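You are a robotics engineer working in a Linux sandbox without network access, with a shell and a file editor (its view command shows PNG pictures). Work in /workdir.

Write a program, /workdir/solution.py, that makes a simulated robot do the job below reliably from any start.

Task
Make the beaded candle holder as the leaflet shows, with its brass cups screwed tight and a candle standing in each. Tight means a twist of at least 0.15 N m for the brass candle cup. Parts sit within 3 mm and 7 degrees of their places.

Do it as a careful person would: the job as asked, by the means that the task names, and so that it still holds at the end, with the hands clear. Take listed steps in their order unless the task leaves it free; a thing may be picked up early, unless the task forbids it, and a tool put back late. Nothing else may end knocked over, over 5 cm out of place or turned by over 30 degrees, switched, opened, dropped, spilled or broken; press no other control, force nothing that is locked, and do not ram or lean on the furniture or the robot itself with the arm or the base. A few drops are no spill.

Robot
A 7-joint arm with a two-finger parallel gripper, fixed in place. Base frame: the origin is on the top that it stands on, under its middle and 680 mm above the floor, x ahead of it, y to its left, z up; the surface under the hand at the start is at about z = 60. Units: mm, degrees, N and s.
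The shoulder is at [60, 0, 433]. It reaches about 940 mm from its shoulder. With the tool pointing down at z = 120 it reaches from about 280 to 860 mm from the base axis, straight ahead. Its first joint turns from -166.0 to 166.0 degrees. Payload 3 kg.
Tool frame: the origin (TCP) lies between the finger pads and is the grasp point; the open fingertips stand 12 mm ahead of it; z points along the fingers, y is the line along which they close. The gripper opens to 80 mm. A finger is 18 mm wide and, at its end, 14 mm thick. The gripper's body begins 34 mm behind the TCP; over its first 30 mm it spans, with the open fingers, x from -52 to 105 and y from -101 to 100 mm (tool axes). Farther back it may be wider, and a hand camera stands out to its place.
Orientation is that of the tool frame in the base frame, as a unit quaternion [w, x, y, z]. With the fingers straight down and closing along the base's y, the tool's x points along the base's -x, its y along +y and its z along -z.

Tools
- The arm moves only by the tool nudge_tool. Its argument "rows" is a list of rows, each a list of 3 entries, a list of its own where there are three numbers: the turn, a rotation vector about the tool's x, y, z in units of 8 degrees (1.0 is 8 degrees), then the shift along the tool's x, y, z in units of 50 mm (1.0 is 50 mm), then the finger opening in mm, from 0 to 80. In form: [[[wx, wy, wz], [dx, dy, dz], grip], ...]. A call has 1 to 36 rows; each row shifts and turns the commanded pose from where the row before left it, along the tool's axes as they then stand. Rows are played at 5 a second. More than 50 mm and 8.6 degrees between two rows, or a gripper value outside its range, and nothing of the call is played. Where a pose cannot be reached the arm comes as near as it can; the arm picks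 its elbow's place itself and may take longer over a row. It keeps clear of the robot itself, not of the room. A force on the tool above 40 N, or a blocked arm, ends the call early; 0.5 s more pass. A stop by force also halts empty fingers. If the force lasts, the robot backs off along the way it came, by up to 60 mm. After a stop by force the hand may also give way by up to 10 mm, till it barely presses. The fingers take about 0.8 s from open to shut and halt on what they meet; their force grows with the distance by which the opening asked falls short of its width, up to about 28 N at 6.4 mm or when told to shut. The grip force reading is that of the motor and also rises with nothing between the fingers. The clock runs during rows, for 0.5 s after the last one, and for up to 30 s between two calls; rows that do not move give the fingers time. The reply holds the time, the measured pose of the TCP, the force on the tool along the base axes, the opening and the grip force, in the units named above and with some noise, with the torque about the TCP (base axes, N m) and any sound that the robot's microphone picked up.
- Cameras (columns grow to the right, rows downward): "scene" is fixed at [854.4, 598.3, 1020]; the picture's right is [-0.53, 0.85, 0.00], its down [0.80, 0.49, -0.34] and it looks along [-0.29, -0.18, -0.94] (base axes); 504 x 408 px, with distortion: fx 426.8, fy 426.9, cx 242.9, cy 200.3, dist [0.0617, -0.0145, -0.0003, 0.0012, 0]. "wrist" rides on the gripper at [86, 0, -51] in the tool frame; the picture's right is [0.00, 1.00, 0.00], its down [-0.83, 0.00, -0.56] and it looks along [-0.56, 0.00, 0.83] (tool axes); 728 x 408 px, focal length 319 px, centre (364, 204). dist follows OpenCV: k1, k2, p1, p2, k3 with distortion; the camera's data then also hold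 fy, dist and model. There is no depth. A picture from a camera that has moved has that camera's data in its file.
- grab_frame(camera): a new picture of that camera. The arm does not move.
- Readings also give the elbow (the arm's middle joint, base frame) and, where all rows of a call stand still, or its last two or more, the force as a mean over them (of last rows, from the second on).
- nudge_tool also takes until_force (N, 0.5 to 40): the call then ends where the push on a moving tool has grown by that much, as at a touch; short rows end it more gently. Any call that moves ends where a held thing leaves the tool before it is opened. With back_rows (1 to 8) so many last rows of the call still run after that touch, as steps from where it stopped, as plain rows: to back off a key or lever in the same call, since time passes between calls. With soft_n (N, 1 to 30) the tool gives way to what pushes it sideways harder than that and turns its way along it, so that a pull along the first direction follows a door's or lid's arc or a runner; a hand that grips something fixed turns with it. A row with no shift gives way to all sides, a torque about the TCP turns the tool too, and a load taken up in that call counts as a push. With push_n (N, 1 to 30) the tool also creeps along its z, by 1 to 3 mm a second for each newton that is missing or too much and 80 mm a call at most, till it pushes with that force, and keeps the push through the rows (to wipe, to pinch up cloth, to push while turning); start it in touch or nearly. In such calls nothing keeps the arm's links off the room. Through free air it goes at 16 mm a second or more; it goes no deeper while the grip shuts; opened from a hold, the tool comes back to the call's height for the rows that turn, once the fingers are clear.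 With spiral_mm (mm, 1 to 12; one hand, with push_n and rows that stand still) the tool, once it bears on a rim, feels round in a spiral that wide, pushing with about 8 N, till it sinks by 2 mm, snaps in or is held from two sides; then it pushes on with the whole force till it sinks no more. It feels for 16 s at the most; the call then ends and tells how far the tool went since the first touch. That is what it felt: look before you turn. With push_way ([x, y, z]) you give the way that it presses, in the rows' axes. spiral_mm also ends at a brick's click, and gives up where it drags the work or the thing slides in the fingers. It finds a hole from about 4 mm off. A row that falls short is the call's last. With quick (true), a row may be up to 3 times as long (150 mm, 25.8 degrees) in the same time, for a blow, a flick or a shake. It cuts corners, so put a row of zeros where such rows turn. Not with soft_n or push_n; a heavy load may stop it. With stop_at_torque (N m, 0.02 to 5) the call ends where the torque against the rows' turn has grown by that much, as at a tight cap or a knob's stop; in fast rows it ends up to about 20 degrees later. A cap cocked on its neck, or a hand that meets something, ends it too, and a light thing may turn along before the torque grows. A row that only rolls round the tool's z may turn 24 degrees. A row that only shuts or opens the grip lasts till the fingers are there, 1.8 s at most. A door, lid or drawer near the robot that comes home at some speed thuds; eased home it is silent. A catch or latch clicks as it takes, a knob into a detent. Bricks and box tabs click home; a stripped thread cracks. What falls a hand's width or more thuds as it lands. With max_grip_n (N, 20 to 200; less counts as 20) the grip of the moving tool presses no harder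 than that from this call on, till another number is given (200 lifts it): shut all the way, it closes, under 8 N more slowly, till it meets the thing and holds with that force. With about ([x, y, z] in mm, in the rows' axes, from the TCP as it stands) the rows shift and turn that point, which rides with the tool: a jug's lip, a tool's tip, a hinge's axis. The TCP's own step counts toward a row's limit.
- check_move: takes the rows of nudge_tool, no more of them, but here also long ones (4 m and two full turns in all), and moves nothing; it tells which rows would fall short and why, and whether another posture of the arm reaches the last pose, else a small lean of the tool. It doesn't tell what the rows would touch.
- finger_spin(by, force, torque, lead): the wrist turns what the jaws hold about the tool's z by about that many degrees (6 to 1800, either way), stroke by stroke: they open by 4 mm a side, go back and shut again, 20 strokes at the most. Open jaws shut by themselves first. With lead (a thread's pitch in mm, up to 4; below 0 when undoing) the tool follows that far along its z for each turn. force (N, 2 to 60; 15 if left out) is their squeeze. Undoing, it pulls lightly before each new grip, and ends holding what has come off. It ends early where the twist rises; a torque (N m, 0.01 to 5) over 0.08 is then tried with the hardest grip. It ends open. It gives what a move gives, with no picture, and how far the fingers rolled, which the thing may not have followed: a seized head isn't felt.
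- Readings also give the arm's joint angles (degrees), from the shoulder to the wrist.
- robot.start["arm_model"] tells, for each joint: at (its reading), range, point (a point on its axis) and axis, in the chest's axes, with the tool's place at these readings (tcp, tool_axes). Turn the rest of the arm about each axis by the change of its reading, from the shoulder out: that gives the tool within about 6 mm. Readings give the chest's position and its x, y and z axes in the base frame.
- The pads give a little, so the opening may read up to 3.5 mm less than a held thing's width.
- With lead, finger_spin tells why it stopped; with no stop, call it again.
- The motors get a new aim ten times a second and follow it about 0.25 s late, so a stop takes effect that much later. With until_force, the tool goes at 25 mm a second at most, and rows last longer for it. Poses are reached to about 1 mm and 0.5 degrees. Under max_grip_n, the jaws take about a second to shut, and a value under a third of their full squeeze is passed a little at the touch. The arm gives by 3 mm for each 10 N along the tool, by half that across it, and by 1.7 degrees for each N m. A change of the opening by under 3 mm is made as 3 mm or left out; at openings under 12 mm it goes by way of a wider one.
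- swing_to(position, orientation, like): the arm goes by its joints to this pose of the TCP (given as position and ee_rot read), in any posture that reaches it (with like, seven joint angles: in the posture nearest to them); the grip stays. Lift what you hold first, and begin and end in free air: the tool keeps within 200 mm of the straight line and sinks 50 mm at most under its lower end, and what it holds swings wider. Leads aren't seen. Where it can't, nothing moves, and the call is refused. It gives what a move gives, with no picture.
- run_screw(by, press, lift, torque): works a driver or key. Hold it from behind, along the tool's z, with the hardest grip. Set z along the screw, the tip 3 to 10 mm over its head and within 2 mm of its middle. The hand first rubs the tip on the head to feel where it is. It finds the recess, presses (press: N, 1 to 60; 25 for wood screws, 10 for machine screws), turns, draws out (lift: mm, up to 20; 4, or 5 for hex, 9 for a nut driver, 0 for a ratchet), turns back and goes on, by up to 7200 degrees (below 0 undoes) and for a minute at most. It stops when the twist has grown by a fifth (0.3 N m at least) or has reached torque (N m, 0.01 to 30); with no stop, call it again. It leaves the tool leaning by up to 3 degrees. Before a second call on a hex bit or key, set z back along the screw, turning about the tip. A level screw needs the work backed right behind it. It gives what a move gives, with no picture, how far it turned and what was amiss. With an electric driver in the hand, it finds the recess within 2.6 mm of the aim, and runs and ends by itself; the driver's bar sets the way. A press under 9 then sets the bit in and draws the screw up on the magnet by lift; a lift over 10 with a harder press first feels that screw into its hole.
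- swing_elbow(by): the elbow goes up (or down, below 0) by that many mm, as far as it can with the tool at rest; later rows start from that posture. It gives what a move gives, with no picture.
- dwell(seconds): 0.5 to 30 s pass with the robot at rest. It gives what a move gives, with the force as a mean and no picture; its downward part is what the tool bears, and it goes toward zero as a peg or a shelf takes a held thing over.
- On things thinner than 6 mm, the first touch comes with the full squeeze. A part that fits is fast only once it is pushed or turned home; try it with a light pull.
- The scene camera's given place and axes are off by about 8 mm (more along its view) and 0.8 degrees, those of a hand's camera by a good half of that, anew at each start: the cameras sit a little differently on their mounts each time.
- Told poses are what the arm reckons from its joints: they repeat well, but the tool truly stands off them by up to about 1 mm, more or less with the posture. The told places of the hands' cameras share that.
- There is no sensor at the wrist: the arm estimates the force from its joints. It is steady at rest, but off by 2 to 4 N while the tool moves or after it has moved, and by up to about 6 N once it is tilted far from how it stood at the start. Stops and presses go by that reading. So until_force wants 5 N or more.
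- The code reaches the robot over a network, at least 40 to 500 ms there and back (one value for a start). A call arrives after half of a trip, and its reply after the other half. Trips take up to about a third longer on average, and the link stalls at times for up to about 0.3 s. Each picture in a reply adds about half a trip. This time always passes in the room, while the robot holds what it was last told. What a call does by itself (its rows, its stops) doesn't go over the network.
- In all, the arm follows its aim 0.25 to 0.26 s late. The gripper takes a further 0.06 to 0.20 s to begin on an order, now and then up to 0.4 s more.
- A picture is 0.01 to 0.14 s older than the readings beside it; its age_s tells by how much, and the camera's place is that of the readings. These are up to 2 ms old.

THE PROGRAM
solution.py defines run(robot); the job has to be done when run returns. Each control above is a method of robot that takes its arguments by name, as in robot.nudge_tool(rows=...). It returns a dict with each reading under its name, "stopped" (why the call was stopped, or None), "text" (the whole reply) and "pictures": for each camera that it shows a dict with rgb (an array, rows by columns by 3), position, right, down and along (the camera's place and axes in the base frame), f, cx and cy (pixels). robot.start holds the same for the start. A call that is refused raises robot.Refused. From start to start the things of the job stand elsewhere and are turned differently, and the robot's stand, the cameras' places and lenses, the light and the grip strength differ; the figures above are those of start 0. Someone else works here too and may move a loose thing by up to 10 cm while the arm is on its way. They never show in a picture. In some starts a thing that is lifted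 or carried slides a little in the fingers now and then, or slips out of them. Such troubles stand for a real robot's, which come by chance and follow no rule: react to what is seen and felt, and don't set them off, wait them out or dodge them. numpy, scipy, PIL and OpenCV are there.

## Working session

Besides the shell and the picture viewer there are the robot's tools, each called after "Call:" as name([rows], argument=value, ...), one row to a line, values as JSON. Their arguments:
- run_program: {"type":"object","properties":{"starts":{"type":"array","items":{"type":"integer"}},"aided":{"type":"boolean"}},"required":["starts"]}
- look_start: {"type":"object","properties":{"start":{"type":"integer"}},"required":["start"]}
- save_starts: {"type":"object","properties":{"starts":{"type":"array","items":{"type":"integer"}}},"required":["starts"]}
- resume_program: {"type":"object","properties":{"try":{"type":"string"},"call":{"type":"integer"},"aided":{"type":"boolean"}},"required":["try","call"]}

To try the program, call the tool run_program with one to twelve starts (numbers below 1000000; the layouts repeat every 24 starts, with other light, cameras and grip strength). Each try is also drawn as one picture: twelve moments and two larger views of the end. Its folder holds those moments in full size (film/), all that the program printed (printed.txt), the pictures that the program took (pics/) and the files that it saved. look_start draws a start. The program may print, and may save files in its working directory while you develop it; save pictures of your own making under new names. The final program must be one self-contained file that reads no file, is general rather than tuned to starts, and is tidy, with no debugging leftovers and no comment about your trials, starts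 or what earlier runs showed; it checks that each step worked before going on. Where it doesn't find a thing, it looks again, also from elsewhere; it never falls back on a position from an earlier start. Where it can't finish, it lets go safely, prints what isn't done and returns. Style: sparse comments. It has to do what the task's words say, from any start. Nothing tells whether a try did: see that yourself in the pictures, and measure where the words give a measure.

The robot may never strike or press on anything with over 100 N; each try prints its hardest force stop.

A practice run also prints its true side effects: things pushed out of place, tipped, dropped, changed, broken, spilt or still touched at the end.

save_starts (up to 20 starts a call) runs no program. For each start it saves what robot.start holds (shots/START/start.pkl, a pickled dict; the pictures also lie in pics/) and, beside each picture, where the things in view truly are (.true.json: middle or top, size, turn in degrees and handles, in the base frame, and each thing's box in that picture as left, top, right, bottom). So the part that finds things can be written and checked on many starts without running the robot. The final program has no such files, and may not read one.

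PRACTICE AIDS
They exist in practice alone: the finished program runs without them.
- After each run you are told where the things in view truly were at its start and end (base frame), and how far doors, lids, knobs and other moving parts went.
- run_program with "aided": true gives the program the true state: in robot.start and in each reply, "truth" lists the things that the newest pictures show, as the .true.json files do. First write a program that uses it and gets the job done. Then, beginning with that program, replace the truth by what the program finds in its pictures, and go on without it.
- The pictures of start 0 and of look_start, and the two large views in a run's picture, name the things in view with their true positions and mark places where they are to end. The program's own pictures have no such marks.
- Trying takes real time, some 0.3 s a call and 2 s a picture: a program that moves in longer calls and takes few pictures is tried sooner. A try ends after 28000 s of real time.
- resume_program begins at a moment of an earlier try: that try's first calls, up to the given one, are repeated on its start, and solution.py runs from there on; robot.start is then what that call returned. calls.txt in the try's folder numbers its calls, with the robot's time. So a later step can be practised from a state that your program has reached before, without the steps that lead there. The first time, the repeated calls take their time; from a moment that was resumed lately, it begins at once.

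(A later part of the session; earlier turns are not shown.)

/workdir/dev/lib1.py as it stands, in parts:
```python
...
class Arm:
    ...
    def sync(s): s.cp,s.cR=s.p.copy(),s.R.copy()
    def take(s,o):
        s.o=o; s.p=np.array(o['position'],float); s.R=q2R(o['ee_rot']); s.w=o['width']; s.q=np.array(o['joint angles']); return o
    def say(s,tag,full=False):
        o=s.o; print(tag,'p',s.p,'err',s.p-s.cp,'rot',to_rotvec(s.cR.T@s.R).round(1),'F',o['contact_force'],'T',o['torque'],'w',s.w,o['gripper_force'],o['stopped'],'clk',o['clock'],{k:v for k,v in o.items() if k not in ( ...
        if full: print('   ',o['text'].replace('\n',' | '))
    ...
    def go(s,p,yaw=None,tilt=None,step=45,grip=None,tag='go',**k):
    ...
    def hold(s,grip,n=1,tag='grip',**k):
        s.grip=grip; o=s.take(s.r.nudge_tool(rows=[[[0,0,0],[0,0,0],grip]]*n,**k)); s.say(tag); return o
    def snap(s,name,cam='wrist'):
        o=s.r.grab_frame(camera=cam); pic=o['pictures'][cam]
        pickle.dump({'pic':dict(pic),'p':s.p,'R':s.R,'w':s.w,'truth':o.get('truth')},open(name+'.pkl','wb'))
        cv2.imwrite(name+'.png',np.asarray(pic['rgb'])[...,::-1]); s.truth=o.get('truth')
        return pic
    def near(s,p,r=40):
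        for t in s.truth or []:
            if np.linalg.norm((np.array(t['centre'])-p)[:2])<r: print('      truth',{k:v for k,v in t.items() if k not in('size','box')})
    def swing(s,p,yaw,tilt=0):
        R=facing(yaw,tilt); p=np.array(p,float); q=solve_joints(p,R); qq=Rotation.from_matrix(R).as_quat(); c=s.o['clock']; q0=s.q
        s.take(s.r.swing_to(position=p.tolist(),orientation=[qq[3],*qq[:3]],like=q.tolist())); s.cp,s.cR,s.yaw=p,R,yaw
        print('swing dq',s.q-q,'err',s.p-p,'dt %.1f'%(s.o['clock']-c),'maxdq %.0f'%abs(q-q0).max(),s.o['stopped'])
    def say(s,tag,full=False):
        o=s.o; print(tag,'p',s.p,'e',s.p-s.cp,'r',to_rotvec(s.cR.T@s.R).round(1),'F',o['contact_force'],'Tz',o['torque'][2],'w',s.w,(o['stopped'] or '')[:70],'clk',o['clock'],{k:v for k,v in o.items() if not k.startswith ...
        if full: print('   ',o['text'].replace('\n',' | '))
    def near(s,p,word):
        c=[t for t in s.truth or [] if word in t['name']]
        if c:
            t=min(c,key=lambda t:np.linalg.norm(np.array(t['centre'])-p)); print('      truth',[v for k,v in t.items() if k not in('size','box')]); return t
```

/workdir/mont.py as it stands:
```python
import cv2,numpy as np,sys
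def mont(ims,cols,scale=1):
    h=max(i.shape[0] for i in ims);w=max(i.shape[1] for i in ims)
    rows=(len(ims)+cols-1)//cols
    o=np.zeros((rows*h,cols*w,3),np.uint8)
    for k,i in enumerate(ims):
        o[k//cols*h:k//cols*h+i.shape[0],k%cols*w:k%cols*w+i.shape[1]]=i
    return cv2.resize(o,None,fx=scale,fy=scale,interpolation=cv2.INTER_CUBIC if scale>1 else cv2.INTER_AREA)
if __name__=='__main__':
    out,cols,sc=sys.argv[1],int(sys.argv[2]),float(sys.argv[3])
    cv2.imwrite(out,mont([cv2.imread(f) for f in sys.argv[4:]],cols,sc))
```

View /workdir/v/all_a.png

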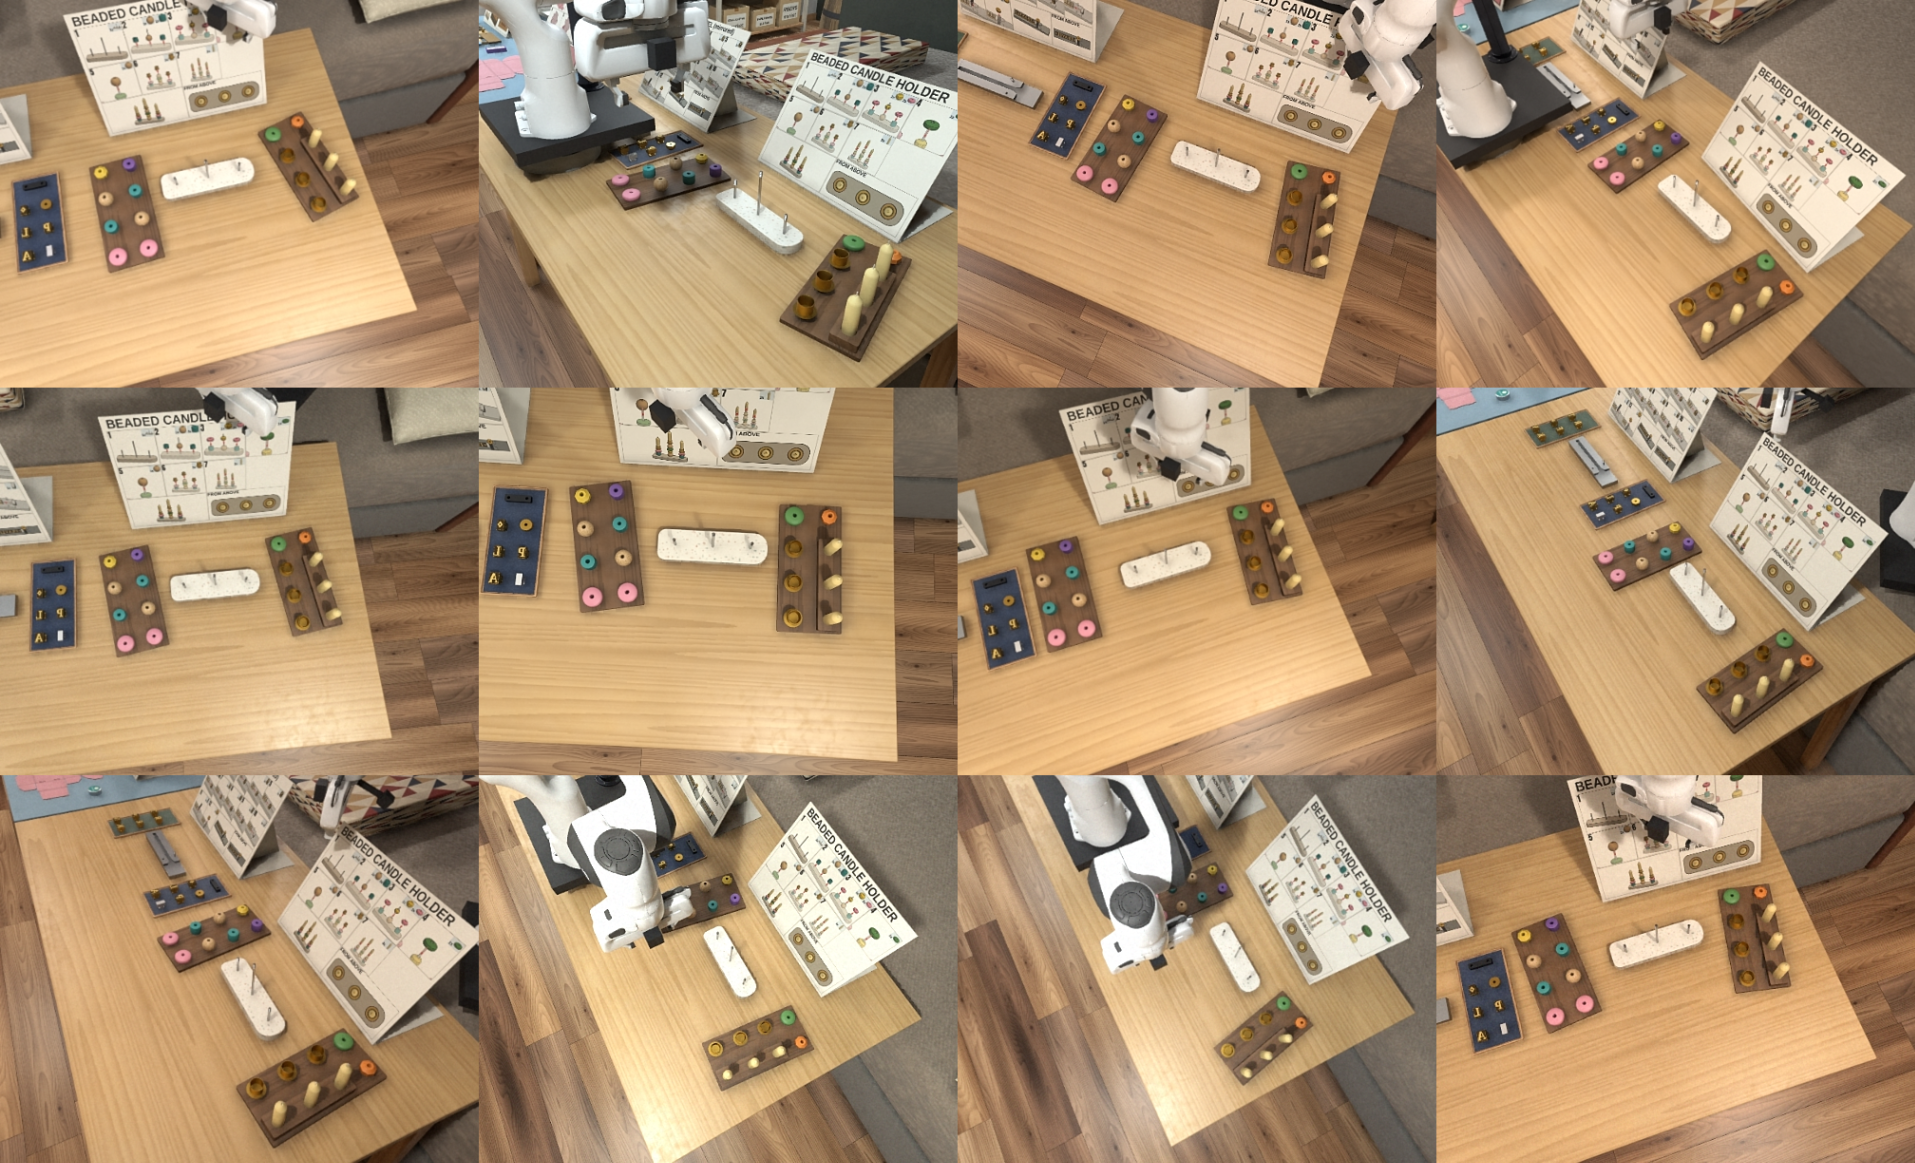

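View /workdir/v/all_b.png

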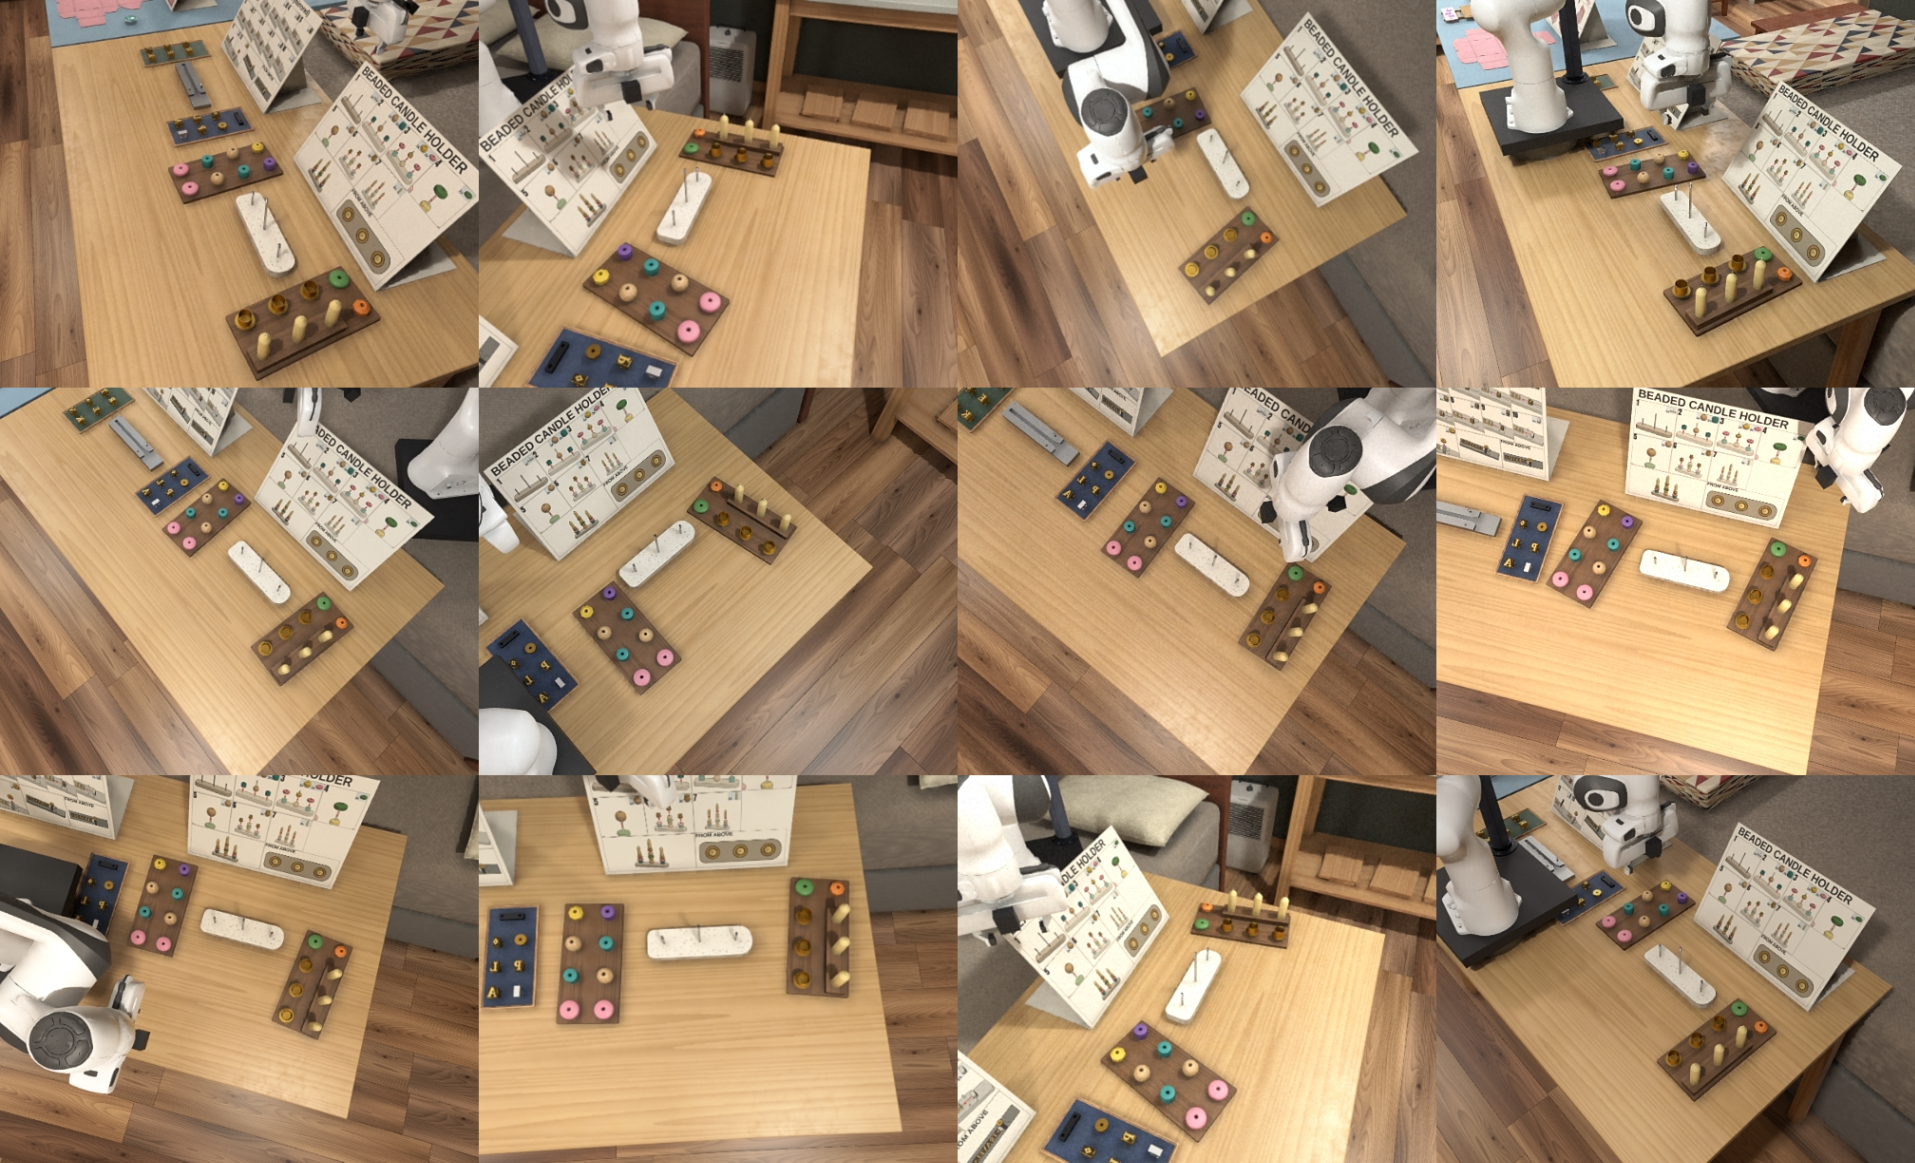

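```bash
cd /workdir; ls runs/004_start15 runs/008_start15 | tr '\n' ' '; python3 mont.py v/t.png 3 0.9 runs/004_start15/leaf*.png runs/008_start15/{t1_pre,t1_held,t1_hover,w1_hover,p1_hover,y_hover}.png 2>&1 | tail -1
```

```text
runs/004_start15: base0.pkl base0.png base1.pkl base1.png bead0.pkl bead0.png calls.txt cand0.pkl cand0.png film film.png leaf0.pkl leaf0.png leaf1.pkl leaf1.png leaf2.pkl leaf2.png leaf3.pkl leaf3.png pics printed.txt sc.pkl sc.png solution.py  runs/008_start15: calls.txt film film.png p1_done.pkl p1_done.png p1_held.pkl p1_held.png p1_hover.pkl p1_hover.png p1_in.pkl p1_in.png p1_pre.pkl p1_pre.png pics printed.txt solution.py t1_done.pkl t1_done.png t1_held.pkl t1_held.png t1_hover.pkl t1_hover.png t1_in.pkl t1_in.png t1_pre.pkl t1_pre.png t2_done.pkl t2_done.png t2_held.pkl t2_held.png t2_hover.pkl t2_hover.png t2_in.pkl t2_in.png t2_pre.pkl t2_pre.png t2_sp.pkl t2_sp.png w1_done.pkl w1_done.png w1_held.pkl w1_held.png w1_hover.pkl w1_hover.png w1_in.pkl w1_in.png w1_pre.pkl w1_pre.png w1_sp.pkl w1_sp.png AttributeError: 'NoneType' object has no attribute 'shape'
```

View /workdir/v/t.png

```text
The path /workdir/v/t.png does not exist. Please provide a valid path.
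```

```bash
cd /workdir; python3 mont.py v/t.png 3 0.9 runs/004_start15/leaf*.png runs/008_start15/{t1_pre,t1_held,t1_hover,w1_hover,p1_hover,p1_pre,p1_done}.png runs/009_start15/c1_held.png 2>&1 | tail -1
```

```text
(no output)
```

View /workdir/v/t.png

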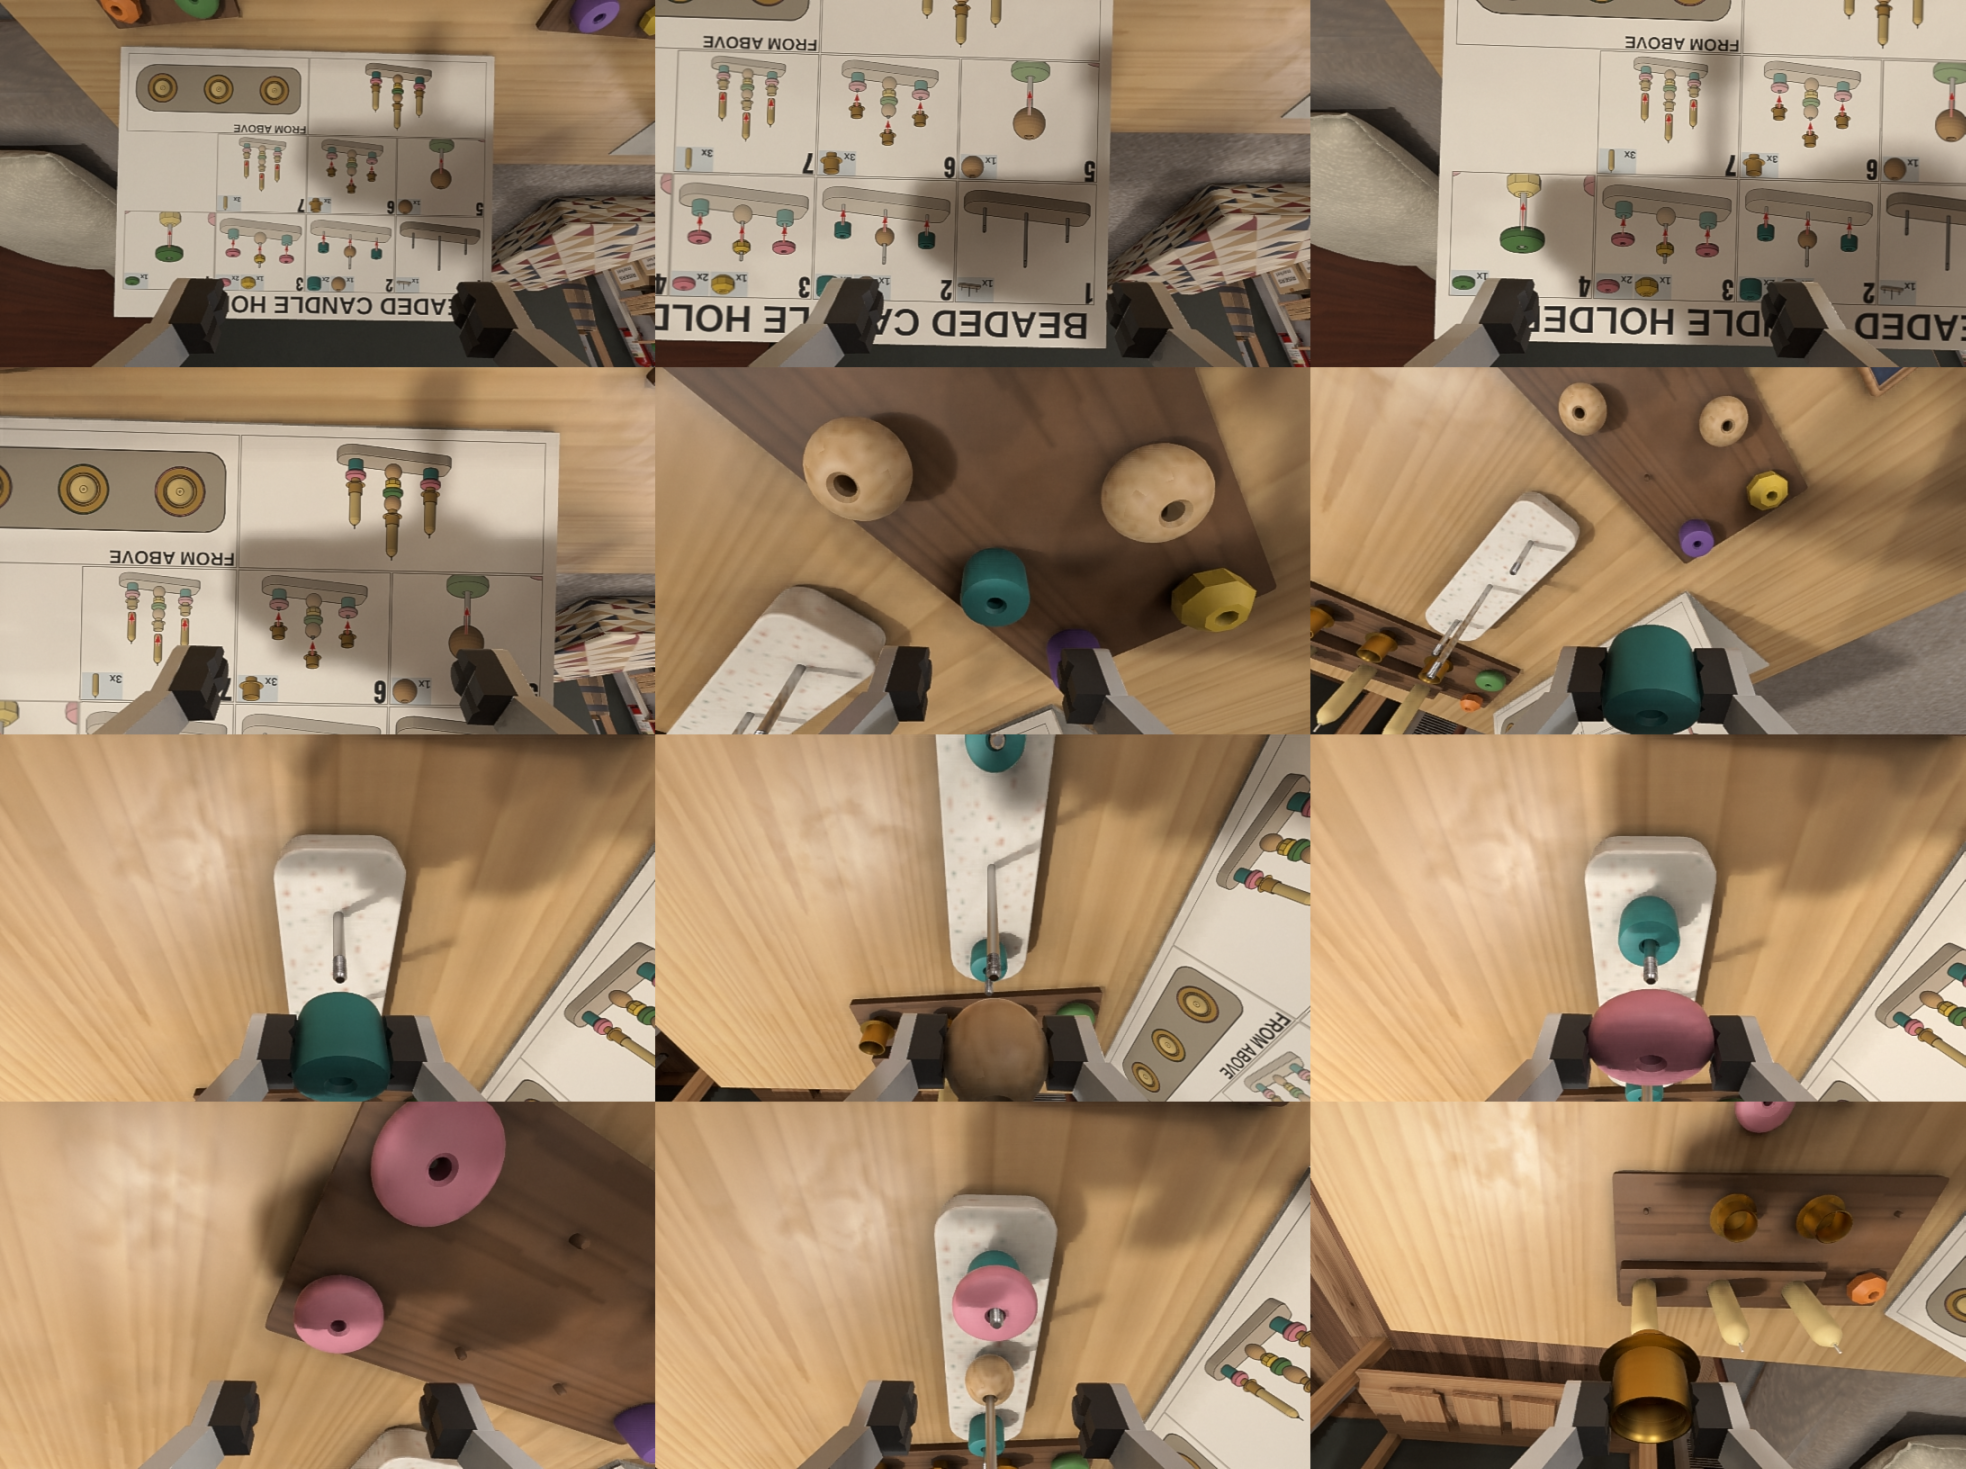

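```bash
cd /workdir; cat > dev/e1.py <<'EOF'
def run(robot):
    a=Arm(robot); H=215
    def pick(n,k,x,y,z,w,yaw,tilt=0,snaps=False):
        a.go([a.p[0],a.p[1],max(H,a.p[2])]); a.grip=w+16; a.go(a.cp); a.swing([x+40*(x<300),y,H],yaw,tilt-15*(x<350)); a.go([x,y,z+45],yaw,tilt); a.snap(n+'_pre')
        a.go([x,y,z],step=10,until_force=8); a.hold(0)
        assert a.w>w-4
        a.go([x,y,z+30],step=10); a.go([x+40*(x<300),y,H],yaw,tilt-15*(x<350))
    def put(n,k,x,y,top,z,w,yaw=0,tilt=0):
        a.swing([x,y,H],yaw,tilt); a.go([x,y,top+32]); a.snap(n+'_hover'); a.near(a.p,k); a.near(a.p,'base')
        for dx,dy in [(0,0),(1,0),(-1,0),(0,1),(0,-1)]:
            a.go([x+dx,y+dy,top+22]); a.go([x+dx,y+dy,z],step=2.5,tag='insert',until_force=6)
            if a.p[2]<top+3: break
            a.go([x+dx,y+dy,top+22])
        else: raise Exception('no')
        a.grip=w+14; a.go(a.cp); a.go([a.p[0],a.p[1],top+45]); a.snap(n+'_done'); a.near(a.p-[0,0,80],k)
    pick('t1','teal',348,265,24,29,45); put('t1','teal',467,230,70,46,29)
    pick('t2','teal',271,199,24,29,45); put('t2','teal',623,230,70,46,29,yaw=140)
    pick('w1','wood',342,193,26,34,45); put('w1','wood',545,230,128,100,34,yaw=30)
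    pick('p1','pink',337,122,22,41,20); put('p1','pink',467,230,70,64,41)
    pick('p2','pink',265,127,22,41,30); put('p2','pink',623,230,70,64,41,yaw=140)
    pick('y','yellow',282,343,23,31,55); put('y','yellow',545,230,128,100,31,yaw=30)
    pick('g','green',723,323,22,41,185); put('g','green',545,230,128,100,41,yaw=90)
    pick('w2','wood',276,271,26,34,45); put('w2','wood',545,230,128,112,34,yaw=90)
    pick('c1','cup',744,108,42,26,6)
    a.swing([467,230,H],0); a.go([467,230,125],tag='hover'); a.snap('c1_hover'); a.near(a.p,'cup')
EOF
cat dev/a_kin.py dev/lib1.py dev/e1.py > solution.py
```

```text
(no output)
```

Call:
run_program(starts=[15], aided=true)

```text
start 15: the program ran to its end; ended at 225 s after 154 calls; force stops 0; side effects: candle cup is still touched; picture: runs/010_start15/film.png
truly, at the start (base frame, mm): teal drum bead middle [348.0, 265.0, 20.0], turned -5.0 degrees; pink saucer bead middle [265.0, 127.0, 16.0], turned -5.0 degrees; wooden ball bead middle [342.0, 193.0, 23.0], turned -5.0 degrees; yellow faceted bead middle [282.0, 343.0, 19.0], turned -5.0 degrees; green saucer bead middle [723.0, 323.0, 16.0], turned 6.0 degrees; wooden ball bead middle [276.0, 271.0, 23.0], turned -5.0 degrees; teal drum bead middle [271.0, 199.0, 20.0], turned -5.0 degrees; pink saucer bead middle [337.0, 122.0, 16.0], turned -5.0 degrees; beeswax candle middle [815.0, 115.0, 51.0], turned 6.0 degrees; beeswax candle middle [808.0, 187.0, 51.0], turned 6.0 degrees; beeswax candle middle [801.0, 259.0, 51.0], turned 6.0 degrees; brass candle cup middle [744.0, 108.0, 25.0], turned -84.0 degrees; brass candle cup middle [737.0, 180.0, 25.0], turned -84.0 degrees; brass candle cup middle [730.0, 252.0, 25.0], turned -84.0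 degrees; terrazzo candle base middle [545.0, 230.0, 64.0], turned 0.0 degrees; purple drum bead middle [354.0, 337.0, 20.0], turned -5.0 degrees
truly, at the end (base frame, mm): teal drum bead middle [467.0, 230.0, 36.0], turned -49.0 degrees; pink saucer bead middle [623.0, 230.0, 56.0], turned 105.0 degrees; wooden ball bead middle [545.0, 230.0, 39.0], turned -18.0 degrees; yellow faceted bead middle [545.0, 230.0, 65.0], turned -28.0 degrees; green saucer bead middle [544.0, 230.0, 84.0], turned -90.0 degrees; wooden ball bead middle [545.0, 230.0, 107.0], turned 40.0 degrees; teal drum bead middle [623.0, 230.0, 36.0], turned 91.0 degrees; pink saucer bead middle [467.0, 230.0, 56.0], turned -25.0 degrees; beeswax candle middle [815.0, 115.0, 51.0], turned 6.0 degrees; beeswax candle middle [808.0, 187.0, 51.0], turned 6.0 degrees; beeswax candle middle [801.0, 259.0, 51.0], turned 6.0 degrees; brass candle cup middle [467.0, 229.0, 108.0], turned -90.0 degrees; brass candle cup middle [737.0, 180.0, 25.0], turned -84.0 degrees; brass candle cup middle [730.0, 252.0, 25.0], turned -84.0 degrees; terrazzo candle base middle [545.0, 230.0, 64.0], turned 0.0 degrees; purple drum bead middle [354.0, 337.0, 20.0], turned -5.0 degrees
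545.0, 230.0, 65.0], -28.0, 0, [54.0, 76.0]]
swing dq [-1.63 -0.06  2.25  0.02 -2.15  0.04  1.2 ] err [-0.4  0.1  0.4] dt 4.5 maxdq 155 None
go p [723.2 322.5  23.5] e [ 0.2 -0.5  1.5] r [ 0.1 -0.1  0.2] F [0.8, -1.9, 1.6] Tz 0.04 w 57.1 stopped in row 5: the force on the tool changed by as much as was aske clk 161.1 
grip p [723.6 322.8  24.9] e [0.4 0.3 1.4] r [-0.  -0.  -0.1] F [1.4, -1.8, 0.3] Tz 0.07 w 38.1  clk 162.3 {'mean force': [1.1, -1.69, 0.91]}
swing dq [ 2.52 -0.04 -2.43 -0.05  1.67  0.18 -1.3 ] err [-0.2 -0.4  0.7] dt 3.0 maxdq 93 None
      truth ['green saucer bead', [545.0, 231.0, 152.0], -90.0, 0, [143.0, 160.0]]
      truth ['terrazzo candle base', [545.0, 230.0, 64.0], 0.0, 0, [0.0, 128.0]]
insert p [545.1 229.7 142.5] e [ 0.1 -0.3 42.5] r [-0.2  0.  -0.2] F [0.1, 0.3, -0.4] Tz 0.09 w 38.1 stopped in row 5: the force on the tool changed by as much as was aske clk 171.9 
insert p [546.1 230.6 143.5] e [ 0.1  0.6 43.5] r [-0.2  0.   0. ] F [-1.3, 0.1, -0.3] Tz 0.07 w 38.1 stopped in row 5: the force on the tool changed by as much as was aske clk 175.4 
insert p [544.2 229.2 100.3] e [ 0.2 -0.8  0.3] r [0.4 0.2 0.1] F [-0.6, -0.9, 0.0] Tz 0.06 w 38.1  clk 181.8 
      truth ['green saucer bead', [544.0, 230.0, 84.0], -90.0, 0, [76.0, 92.0]]
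swing dq [-3.21  0.01  3.19 -0.01 -0.22  0.2   0.3 ] err [-0.5 -0.2  0.3] dt 2.5 maxdq 66 None
grip p [275.9 270.8  25.9] e [-0.1 -0.2 -0.1] r [-0.1  0.2 -0.2] F [-0.4, -0.5, 0.9] Tz 0.19 w 32.5  clk 194.7 {'mean force': [-0.55, -0.54, 0.9]}
swing dq [-1.18 -0.14  1.17  0.35 -0.83 -0.52  0.7 ] err [-0.4  0.1  0. ] dt 2.4 maxdq 66 None
      truth ['wooden ball bead', [545.0, 230.0, 158.0], 40.0, 0, [143.0, 173.0]]
      truth ['terrazzo candle base', [545.0, 230.0, 64.0], 0.0, 0, [0.0, 128.0]]
insert p [545.1 229.8 112.2] e [ 0.1 -0.2  0.2] r [ 0.1 -0.1  0.2] F [-0.2, 0.2, 0.8] Tz 0.07 w 32.5  clk 206.0 
      truth ['wooden ball bead', [545.0, 230.0, 107.0], 40.0, 0, [92.0, 122.0]]
swing dq [-0.03  0.08  0.05 -0.1  -0.05  0.22  0.1 ] err [-0.1 -0.1  0. ] dt 2.5 maxdq 68 None
grip p [744.3 107.9  41.9] e [ 0.3 -0.1 -0.1] r [0.1 0.1 0. ] F [-0.3, 0.3, -2.4] Tz 0.16 w 26.6  clk 218.5 {'mean force': [-0.33, 0.44, -2.53]}
swing dq [-3.34 -0.04  3.18 -0.04 -0.66  0.07  0.2 ] err [-0.1  0.   0.2] dt 2.4 maxdq 51 None
hover p [467.2 229.3 125.4] e [ 0.2 -0.7  0.4] r [ 0.   0.1 -0.1] F [-0.2, 0.2, -1.8] Tz 0.17 w 26.6  clk 224.8 
      truth ['brass candle cup', [467.0, 229.0, 108.0], -90.0, 0, [91.0, 125.0]]
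```

```bash
cd /workdir; grep -v swing runs/010_start15/printed.txt | cut -c1-220 | head -50; tail -5 runs/010_start15/calls.txt | cut -c1-200
cat > dev/e2.py <<'EOF'
def run(robot):
    a=Arm(robot); a.grip=0
    a.go([467,230,92],step=2,until_force=6,tag='seat'); a.snap('c1_seat'); a.near(a.p,'cup')
    for i in range(3):
        a.take(robot.finger_spin(by=720,lead=1,torque=0.22)); a.say('spin',True); a.sync(); a.snap(f'c1_spin{i}'); a.near(a.p,'cup'); a.near(a.p,'base')
EOF
cat dev/a_kin.py dev/lib1.py dev/e2.py > solution.py
```

```text
grip p [348.2 264.7  23.9] e [ 0.2 -0.3 -0.1] r [-0.3  0.  -0. ] F [0.0, 1.3, -0.6] Tz 0.23 w 29.7  clk 9.2 {'mean force': [0.06, 1.38, -0.48]}
      truth ['teal drum bead', [468.0, 230.0, 98.0], -49.0, 0, [86.0, 110.0]]
      truth ['terrazzo candle base', [545.0, 230.0, 64.0], 0.0, 0, [0.0, 128.0]]
insert p [466.9 230.1  46.8] e [-0.1  0.1  0.8] r [-0.1  0.1  0. ] F [0.4, 0.7, -1.0] Tz 0.06 w 29.7  clk 20.7 
      truth ['teal drum bead', [467.0, 230.0, 36.0], -49.0, 0, [24.0, 48.0]]
grip p [270.8 199.   24.2] e [-0.2  0.   0.2] r [-0.1 -0.1  0.1] F [0.6, 0.2, -0.2] Tz 0.24 w 29.4  clk 33.2 {'mean force': [0.57, 0.16, -0.09]}
      truth ['teal drum bead', [623.0, 230.0, 98.0], 91.0, 0, [86.0, 110.0]]
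      truth ['terrazzo candle base', [545.0, 230.0, 64.0], 0.0, 0, [0.0, 128.0]]
insert p [623.  230.   46.4] e [0.  0.  0.4] r [0.  0.1 0.2] F [-0.6, 1.0, -0.8] Tz 0.05 w 29.4  clk 46.6 
      truth ['teal drum bead', [623.0, 230.0, 36.0], 91.0, 0, [24.0, 48.0]]
grip p [342.2 192.4  25.5] e [ 0.2 -0.6 -0.5] r [ 0.  0. -0.] F [0.2, -0.5, -0.4] Tz 0.22 w 32.5  clk 60.4 {'mean force': [0.34, -0.43, -0.35]}
      truth ['wooden ball bead', [546.0, 230.0, 157.0], -19.0, 0, [142.0, 172.0]]
      truth ['terrazzo candle base', [545.0, 230.0, 64.0], 0.0, 0, [0.0, 128.0]]
insert p [545.1 230.  100. ] e [0.1 0.  0. ] r [-0.1  0.2 -0.1] F [0.6, 0.4, -0.4] Tz 0.15 w 32.5  clk 72.0 
      truth ['wooden ball bead', [545.0, 230.0, 39.0], -18.0, 0, [24.0, 54.0]]
grip p [337.  122.   21.7] e [ 0.   0.  -0.3] r [-0.2 -0.  -0. ] F [0.0, 0.4, -0.3] Tz 0.22 w 39.5  clk 84.4 {'mean force': [0.06, 0.34, -0.39]}
      truth ['pink saucer bead', [467.0, 230.0, 96.0], -25.0, 0, [88.0, 104.0]]
      truth ['terrazzo candle base', [545.0, 230.0, 64.0], 0.0, 0, [0.0, 128.0]]
insert p [467.  230.   64.3] e [0.  0.  0.3] r [ 0.   0.  -0.1] F [0.4, 0.3, 0.1] Tz 0.26 w 39.5  clk 94.6 
      truth ['pink saucer bead', [467.0, 230.0, 56.0], -25.0, 0, [48.0, 64.0]]
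grip p [265.  126.8  21.9] e [ 0.  -0.2 -0.1] r [-0.   0.1 -0.3] F [0.3, 0.3, -0.8] Tz 0.32 w 38.1  clk 107.3 {'mean force': [0.22, 0.31, -0.76]}
      truth ['pink saucer bead', [623.0, 230.0, 96.0], 105.0, 0, [88.0, 104.0]]
      truth ['terrazzo candle base', [545.0, 230.0, 64.0], 0.0, 0, [0.0, 128.0]]
insert p [622.6 230.2  64.2] e [-0.4  0.2  0.2] r [0.1 0.1 0.2] F [1.1, 0.7, -0.3] Tz 0.23 w 38.1  clk 119.5 
      truth ['pink saucer bead', [623.0, 230.0, 56.0], 105.0, 0, [48.0, 64.0]]
grip p [282.2 343.   23. ] e [0.2 0.  0. ] r [-0.1 -0.1  0.2] F [-0.4, 0.6, -1.6] Tz 0.28 w 31.1  clk 134.0 {'mean force': [-0.35, 0.59, -1.55]}
      truth ['yellow faceted bead', [545.0, 229.0, 156.0], -29.0, 0, [145.0, 167.0]]
      truth ['terrazzo candle base', [545.0, 230.0, 64.0], 0.0, 0, [0.0, 128.0]]
insert p [545.2 230.3 101. ] e [0.2 0.3 1. ] r [ 0.1  0.1 -0.1] F [-0.3, -0.2, -1.9] Tz 0.18 w 31.1  clk 146.9 
      truth ['yellow faceted bead', [545.0, 230.0, 65.0], -28.0, 0, [54.0, 76.0]]
go p [723.2 322.5  23.5] e [ 0.2 -0.5  1.5] r [ 0.1 -0.1  0.2] F [0.8, -1.9, 1.6] Tz 0.04 w 57.1 stopped in row 5: the force on the tool changed by as much as was aske clk 161.1 
grip p [723.6 322.8  24.9] e [0.4 0.3 1.4] r [-0.  -0.  -0.1] F [1.4, -1.8, 0.3] Tz 0.07 w 38.1  clk 162.3 {'mean force': [1.1, -1.69, 0.91]}
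      truth ['green saucer bead', [545.0, 231.0, 152.0], -90.0, 0, [143.0, 160.0]]
      truth ['terrazzo candle base', [545.0, 230.0, 64.0], 0.0, 0, [0.0, 128.0]]
insert p [545.1 229.7 142.5] e [ 0.1 -0.3 42.5] r [-0.2  0.  -0.2] F [0.1, 0.3, -0.4] Tz 0.09 w 38.1 stopped in row 5: the force on the tool changed by as much as was aske clk 171.9 
insert p [546.1 230.6 143.5] e [ 0.1  0.6 43.5] r [-0.2  0.   0. ] F [-1.3, 0.1, -0.3] Tz 0.07 w 38.1 stopped in row 5: the force on the tool changed by as much as was aske clk 175.4 
insert p [544.2 229.2 100.3] e [ 0.2 -0.8  0.3] r [0.4 0.2 0.1] F [-0.6, -0.9, 0.0] Tz 0.06 w 38.1  clk 181.8 
      truth ['green saucer bead', [544.0, 230.0, 84.0], -90.0, 0, [76.0, 92.0]]
grip p [275.9 270.8  25.9] e [-0.1 -0.2 -0.1] r [-0.1  0.2 -0.2] F [-0.4, -0.5, 0.9] Tz 0.19 w 32.5  clk 194.7 {'mean force': [-0.55, -0.54, 0.9]}
      truth ['wooden ball bead', [545.0, 230.0, 158.0], 40.0, 0, [143.0, 173.0]]
      truth ['terrazzo candle base', [545.0, 230.0, 64.0], 0.0, 0, [0.0, 128.0]]
insert p [545.1 229.8 112.2] e [ 0.1 -0.2  0.2] r [ 0.1 -0.1  0.2] F [-0.2, 0.2, 0.8] Tz 0.07 w 32.5  clk 206.0 
      truth ['wooden ball bead', [545.0, 230.0, 107.0], 40.0, 0, [92.0, 122.0]]
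grip p [744.3 107.9  41.9] e [ 0.3 -0.1 -0.1] r [0.1 0.1 0. ] F [-0.3, 0.3, -2.4] Tz 0.16 w 26.6  clk 218.5 {'mean force': [-0.33, 0.44, -2.53]}
hover p [467.2 229.3 125.4] e [ 0.2 -0.7  0.4] r [ 0.   0.1 -0.1] F [-0.2, 0.2, -1.8] Tz 0.17 w 26.6  clk 224.8 
      truth ['brass candle cup', [467.0, 229.0, 108.0], -90.0, 0, [91.0, 125.0]]
150 219.8 s nudge_tool
151 221.4 s nudge_tool
152 223.8 s swing_to
153 224.8 s nudge_tool
154 225.0 s grab_frame
```

Call:
resume_program(try="010_start15", call=154, aided=true)

```text
start 15: the program ran to its end; ended at 346 s after 8 calls; force stops 0; side effects: none; picture: runs/011_start15/film.png
truly, at the start (base frame, mm): teal drum bead middle [348.0, 265.0, 20.0], turned -5.0 degrees; pink saucer bead middle [265.0, 127.0, 16.0], turned -5.0 degrees; wooden ball bead middle [342.0, 193.0, 23.0], turned -5.0 degrees; yellow faceted bead middle [282.0, 343.0, 19.0], turned -5.0 degrees; green saucer bead middle [723.0, 323.0, 16.0], turned 6.0 degrees; wooden ball bead middle [276.0, 271.0, 23.0], turned -5.0 degrees; teal drum bead middle [271.0, 199.0, 20.0], turned -5.0 degrees; pink saucer bead middle [337.0, 122.0, 16.0], turned -5.0 degrees; beeswax candle middle [815.0, 115.0, 51.0], turned 6.0 degrees; beeswax candle middle [808.0, 187.0, 51.0], turned 6.0 degrees; beeswax candle middle [801.0, 259.0, 51.0], turned 6.0 degrees; brass candle cup middle [744.0, 108.0, 25.0], turned -84.0 degrees; brass candle cup middle [737.0, 180.0, 25.0], turned -84.0 degrees; brass candle cup middle [730.0, 252.0, 25.0], turned -84.0 degrees; terrazzo candle base middle [545.0, 230.0, 64.0], turned 0.0 degrees; purple drum bead middle [354.0, 337.0, 20.0], turned -5.0 degrees
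truly, at the end (base frame, mm): teal drum bead middle [467.0, 229.0, 35.0], turned -49.0 degrees; pink saucer bead middle [623.0, 230.0, 56.0], turned 105.0 degrees; wooden ball bead middle [544.0, 229.0, 39.0], turned -18.0 degrees; yellow faceted bead middle [545.0, 229.0, 65.0], turned -28.0 degrees; green saucer bead middle [544.0, 230.0, 84.0], turned -90.0 degrees; wooden ball bead middle [544.0, 230.0, 107.0], turned 40.0 degrees; teal drum bead middle [622.0, 229.0, 36.0], turned 91.0 degrees; pink saucer bead middle [466.0, 229.0, 55.0], turned -25.0 degrees; beeswax candle middle [815.0, 115.0, 51.0], turned 6.0 degrees; beeswax candle middle [808.0, 187.0, 51.0], turned 6.0 degrees; beeswax candle middle [801.0, 259.0, 51.0], turned 6.0 degrees; brass candle cup middle [466.0, 229.0, 80.0], turned -98.0 degrees; brass candle cup middle [737.0, 180.0, 25.0], turned -84.0 degrees; brass candle cup middle [730.0, 252.0, 25.0], turned -84.0 degrees; terrazzo candle base middle [544.0, 229.0, 64.0], turned 0.0 degrees; purple drum bead middle [354.0, 337.0, 20.0], turned -5.0 degrees
in p [465.6 229.9  99.4] e [-1.1 -0.1 -1.8] r [0.2 0.2 1.4] F [1.8, 0.5, -0.1] Tz 0.11 w 42.0  clk 279.5 {'mean force': [1.8, 0.69, -0.14], 'fingers rolled': 720.0, 'strokes': 6}
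    clock: 279.5 | position: [465.6, 229.9, 99.4] | ee_rot: [-0.004, 0.011, 1.0, -0.003] | contact_force: [1.8, 0.5, -0.1] | mean force: [1.8, 0.69, -0.14] | torque: [-0.13, 0.23, 0.11] | width: 42.0 | gripper_force: 0.1 | joint angles: [31.5, 29.2, -1.4, 139.7, 2.9, 11.7, 28.8] | elbow: [254.1, 116.0, 669.0] | chest position: [0.0, 0.0, 433.0] | chest axes: [[1.0, 0.0, 0.0], [0.0, 1.0, 0.0], [0.0, 0.0, 1.0]] | fingers rolled: 720.0 | strokes: 6
      truth ['brass candle cup', [466.0, 230.0, 82.0], -92.0, 0, [65.0, 98.0]]
      truth ['terrazzo candle base', [544.0, 230.0, 64.0], 0.0, 0, [0.0, 128.0]]
spin p [466.4 229.6  96.8] e [ 0.8 -0.3 -2.6] r [0.7 0.1 0.3] F [-0.3, 0.2, -1.2] Tz 0.06 w 42.0  clk 331.6 {'mean force': [-0.34, 0.12, -1.12], 'fingers rolled': 720.0, 'strokes': 6}
    clock: 331.6 | position: [466.4, 229.6, 96.8] | ee_rot: [-0.005, 0.014, 1.0, -0.009] | contact_force: [-0.3, 0.2, -1.2] | mean force: [-0.34, 0.12, -1.12] | torque: [0.17, 0.1, 0.06] | width: 42.0 | gripper_force: 0.1 | joint angles: [32.7, 29.7, -2.4, 139.3, 3.1, 12.0, 29.1] | elbow: [254.0, 120.1, 666.8] | chest position: [0.0, 0.0, 433.0] | chest axes: [[1.0, 0.0, 0.0], [0.0, 1.0, 0.0], [0.0, 0.0, 1.0]] | fingers rolled: 720.0 | strokes: 6
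      truth ['brass candle cup', [467.0, 229.0, 80.0], -91.0, 0, [63.0, 96.0]]
      truth ['terrazzo candle base', [545.0, 229.0, 64.0], 0.0, 0, [0.0, 128.0]]
spin p [466.8 229.2  96.7] e [ 0.4 -0.4 -0.1] r [-0.8 -0.1 23.4] F [-1.4, 1.2, -0.7] Tz 0.04 w 41.7 the twist at the wrist rose to the torque asked for clk 345.3 {'mean force': [-1.57, 1.24, -0.76], 'fingers rolled': 21.0, 'strokes': 2}
    clock: 345.3 | position: [466.8, 229.2, 96.7] | ee_rot: [-0.002, 0.216, 0.976, -0.003] | contact_force: [-1.4, 1.2, -0.7] | mean force: [-1.57, 1.24, -0.76] | torque: [-0.11, -0.03, 0.04] | width: 41.7 | gripper_force: 0.1 | joint angles: [36.8, 29.9, -5.0, 139.4, 11.9, 11.4, 45.6] | elbow: [248.1, 131.0, 666.1] | chest position: [0.0, 0.0, 433.0] | chest axes: [[1.0, 0.0, 0.0], [0.0, 1.0, 0.0], [0.0, 0.0, 1.0]] | fingers rolled: 21.0 | strokes: 2 | stopped: the twist at the wrist rose to the torque asked for
      truth ['brass candle cup', [466.0, 229.0, 80.0], -98.0, 0, [63.0, 96.0]]
      truth ['terrazzo candle base', [544.0, 229.0, 64.0], 0.0, 0, [0.0, 128.0]]
```

```bash
cd /workdir; head -4 runs/011_start15/printed.txt | cut -c1-250; python3 mont.py v/t.png 2 1.0 runs/011_start15/c1_{seat,spin0,spin1,spin2}.png
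```

```text
seat p [466.7 230.  101.2] e [-0.3  0.   9.2] r [0.1 0.1 0. ] F [-0.5, 0.2, 0.4] Tz 0.24 w 26.6 stopped in row 14: the force on the tool changed by as much as was ask clk 228.6 
      truth ['brass candle cup', [467.0, 230.0, 84.0], -90.0, 0, [67.0, 100.0]]
spin p [465.6 229.9  99.4] e [-1.1 -0.1 -1.8] r [0.2 0.2 1.4] F [1.8, 0.5, -0.1] Tz 0.11 w 42.0  clk 279.5 {'mean force': [1.8, 0.69, -0.14], 'fingers rolled': 720.0, 'strokes': 6}
    clock: 279.5 | position: [465.6, 229.9, 99.4] | ee_rot: [-0.004, 0.011, 1.0, -0.003] | contact_force: [1.8, 0.5, -0.1] | mean force: [1.8, 0.69, -0.14] | torque: [-0.13, 0.23, 0.11] | width: 42.0 | gripper_force: 0.1 | joint angles: [31.5, 29.2, 
```

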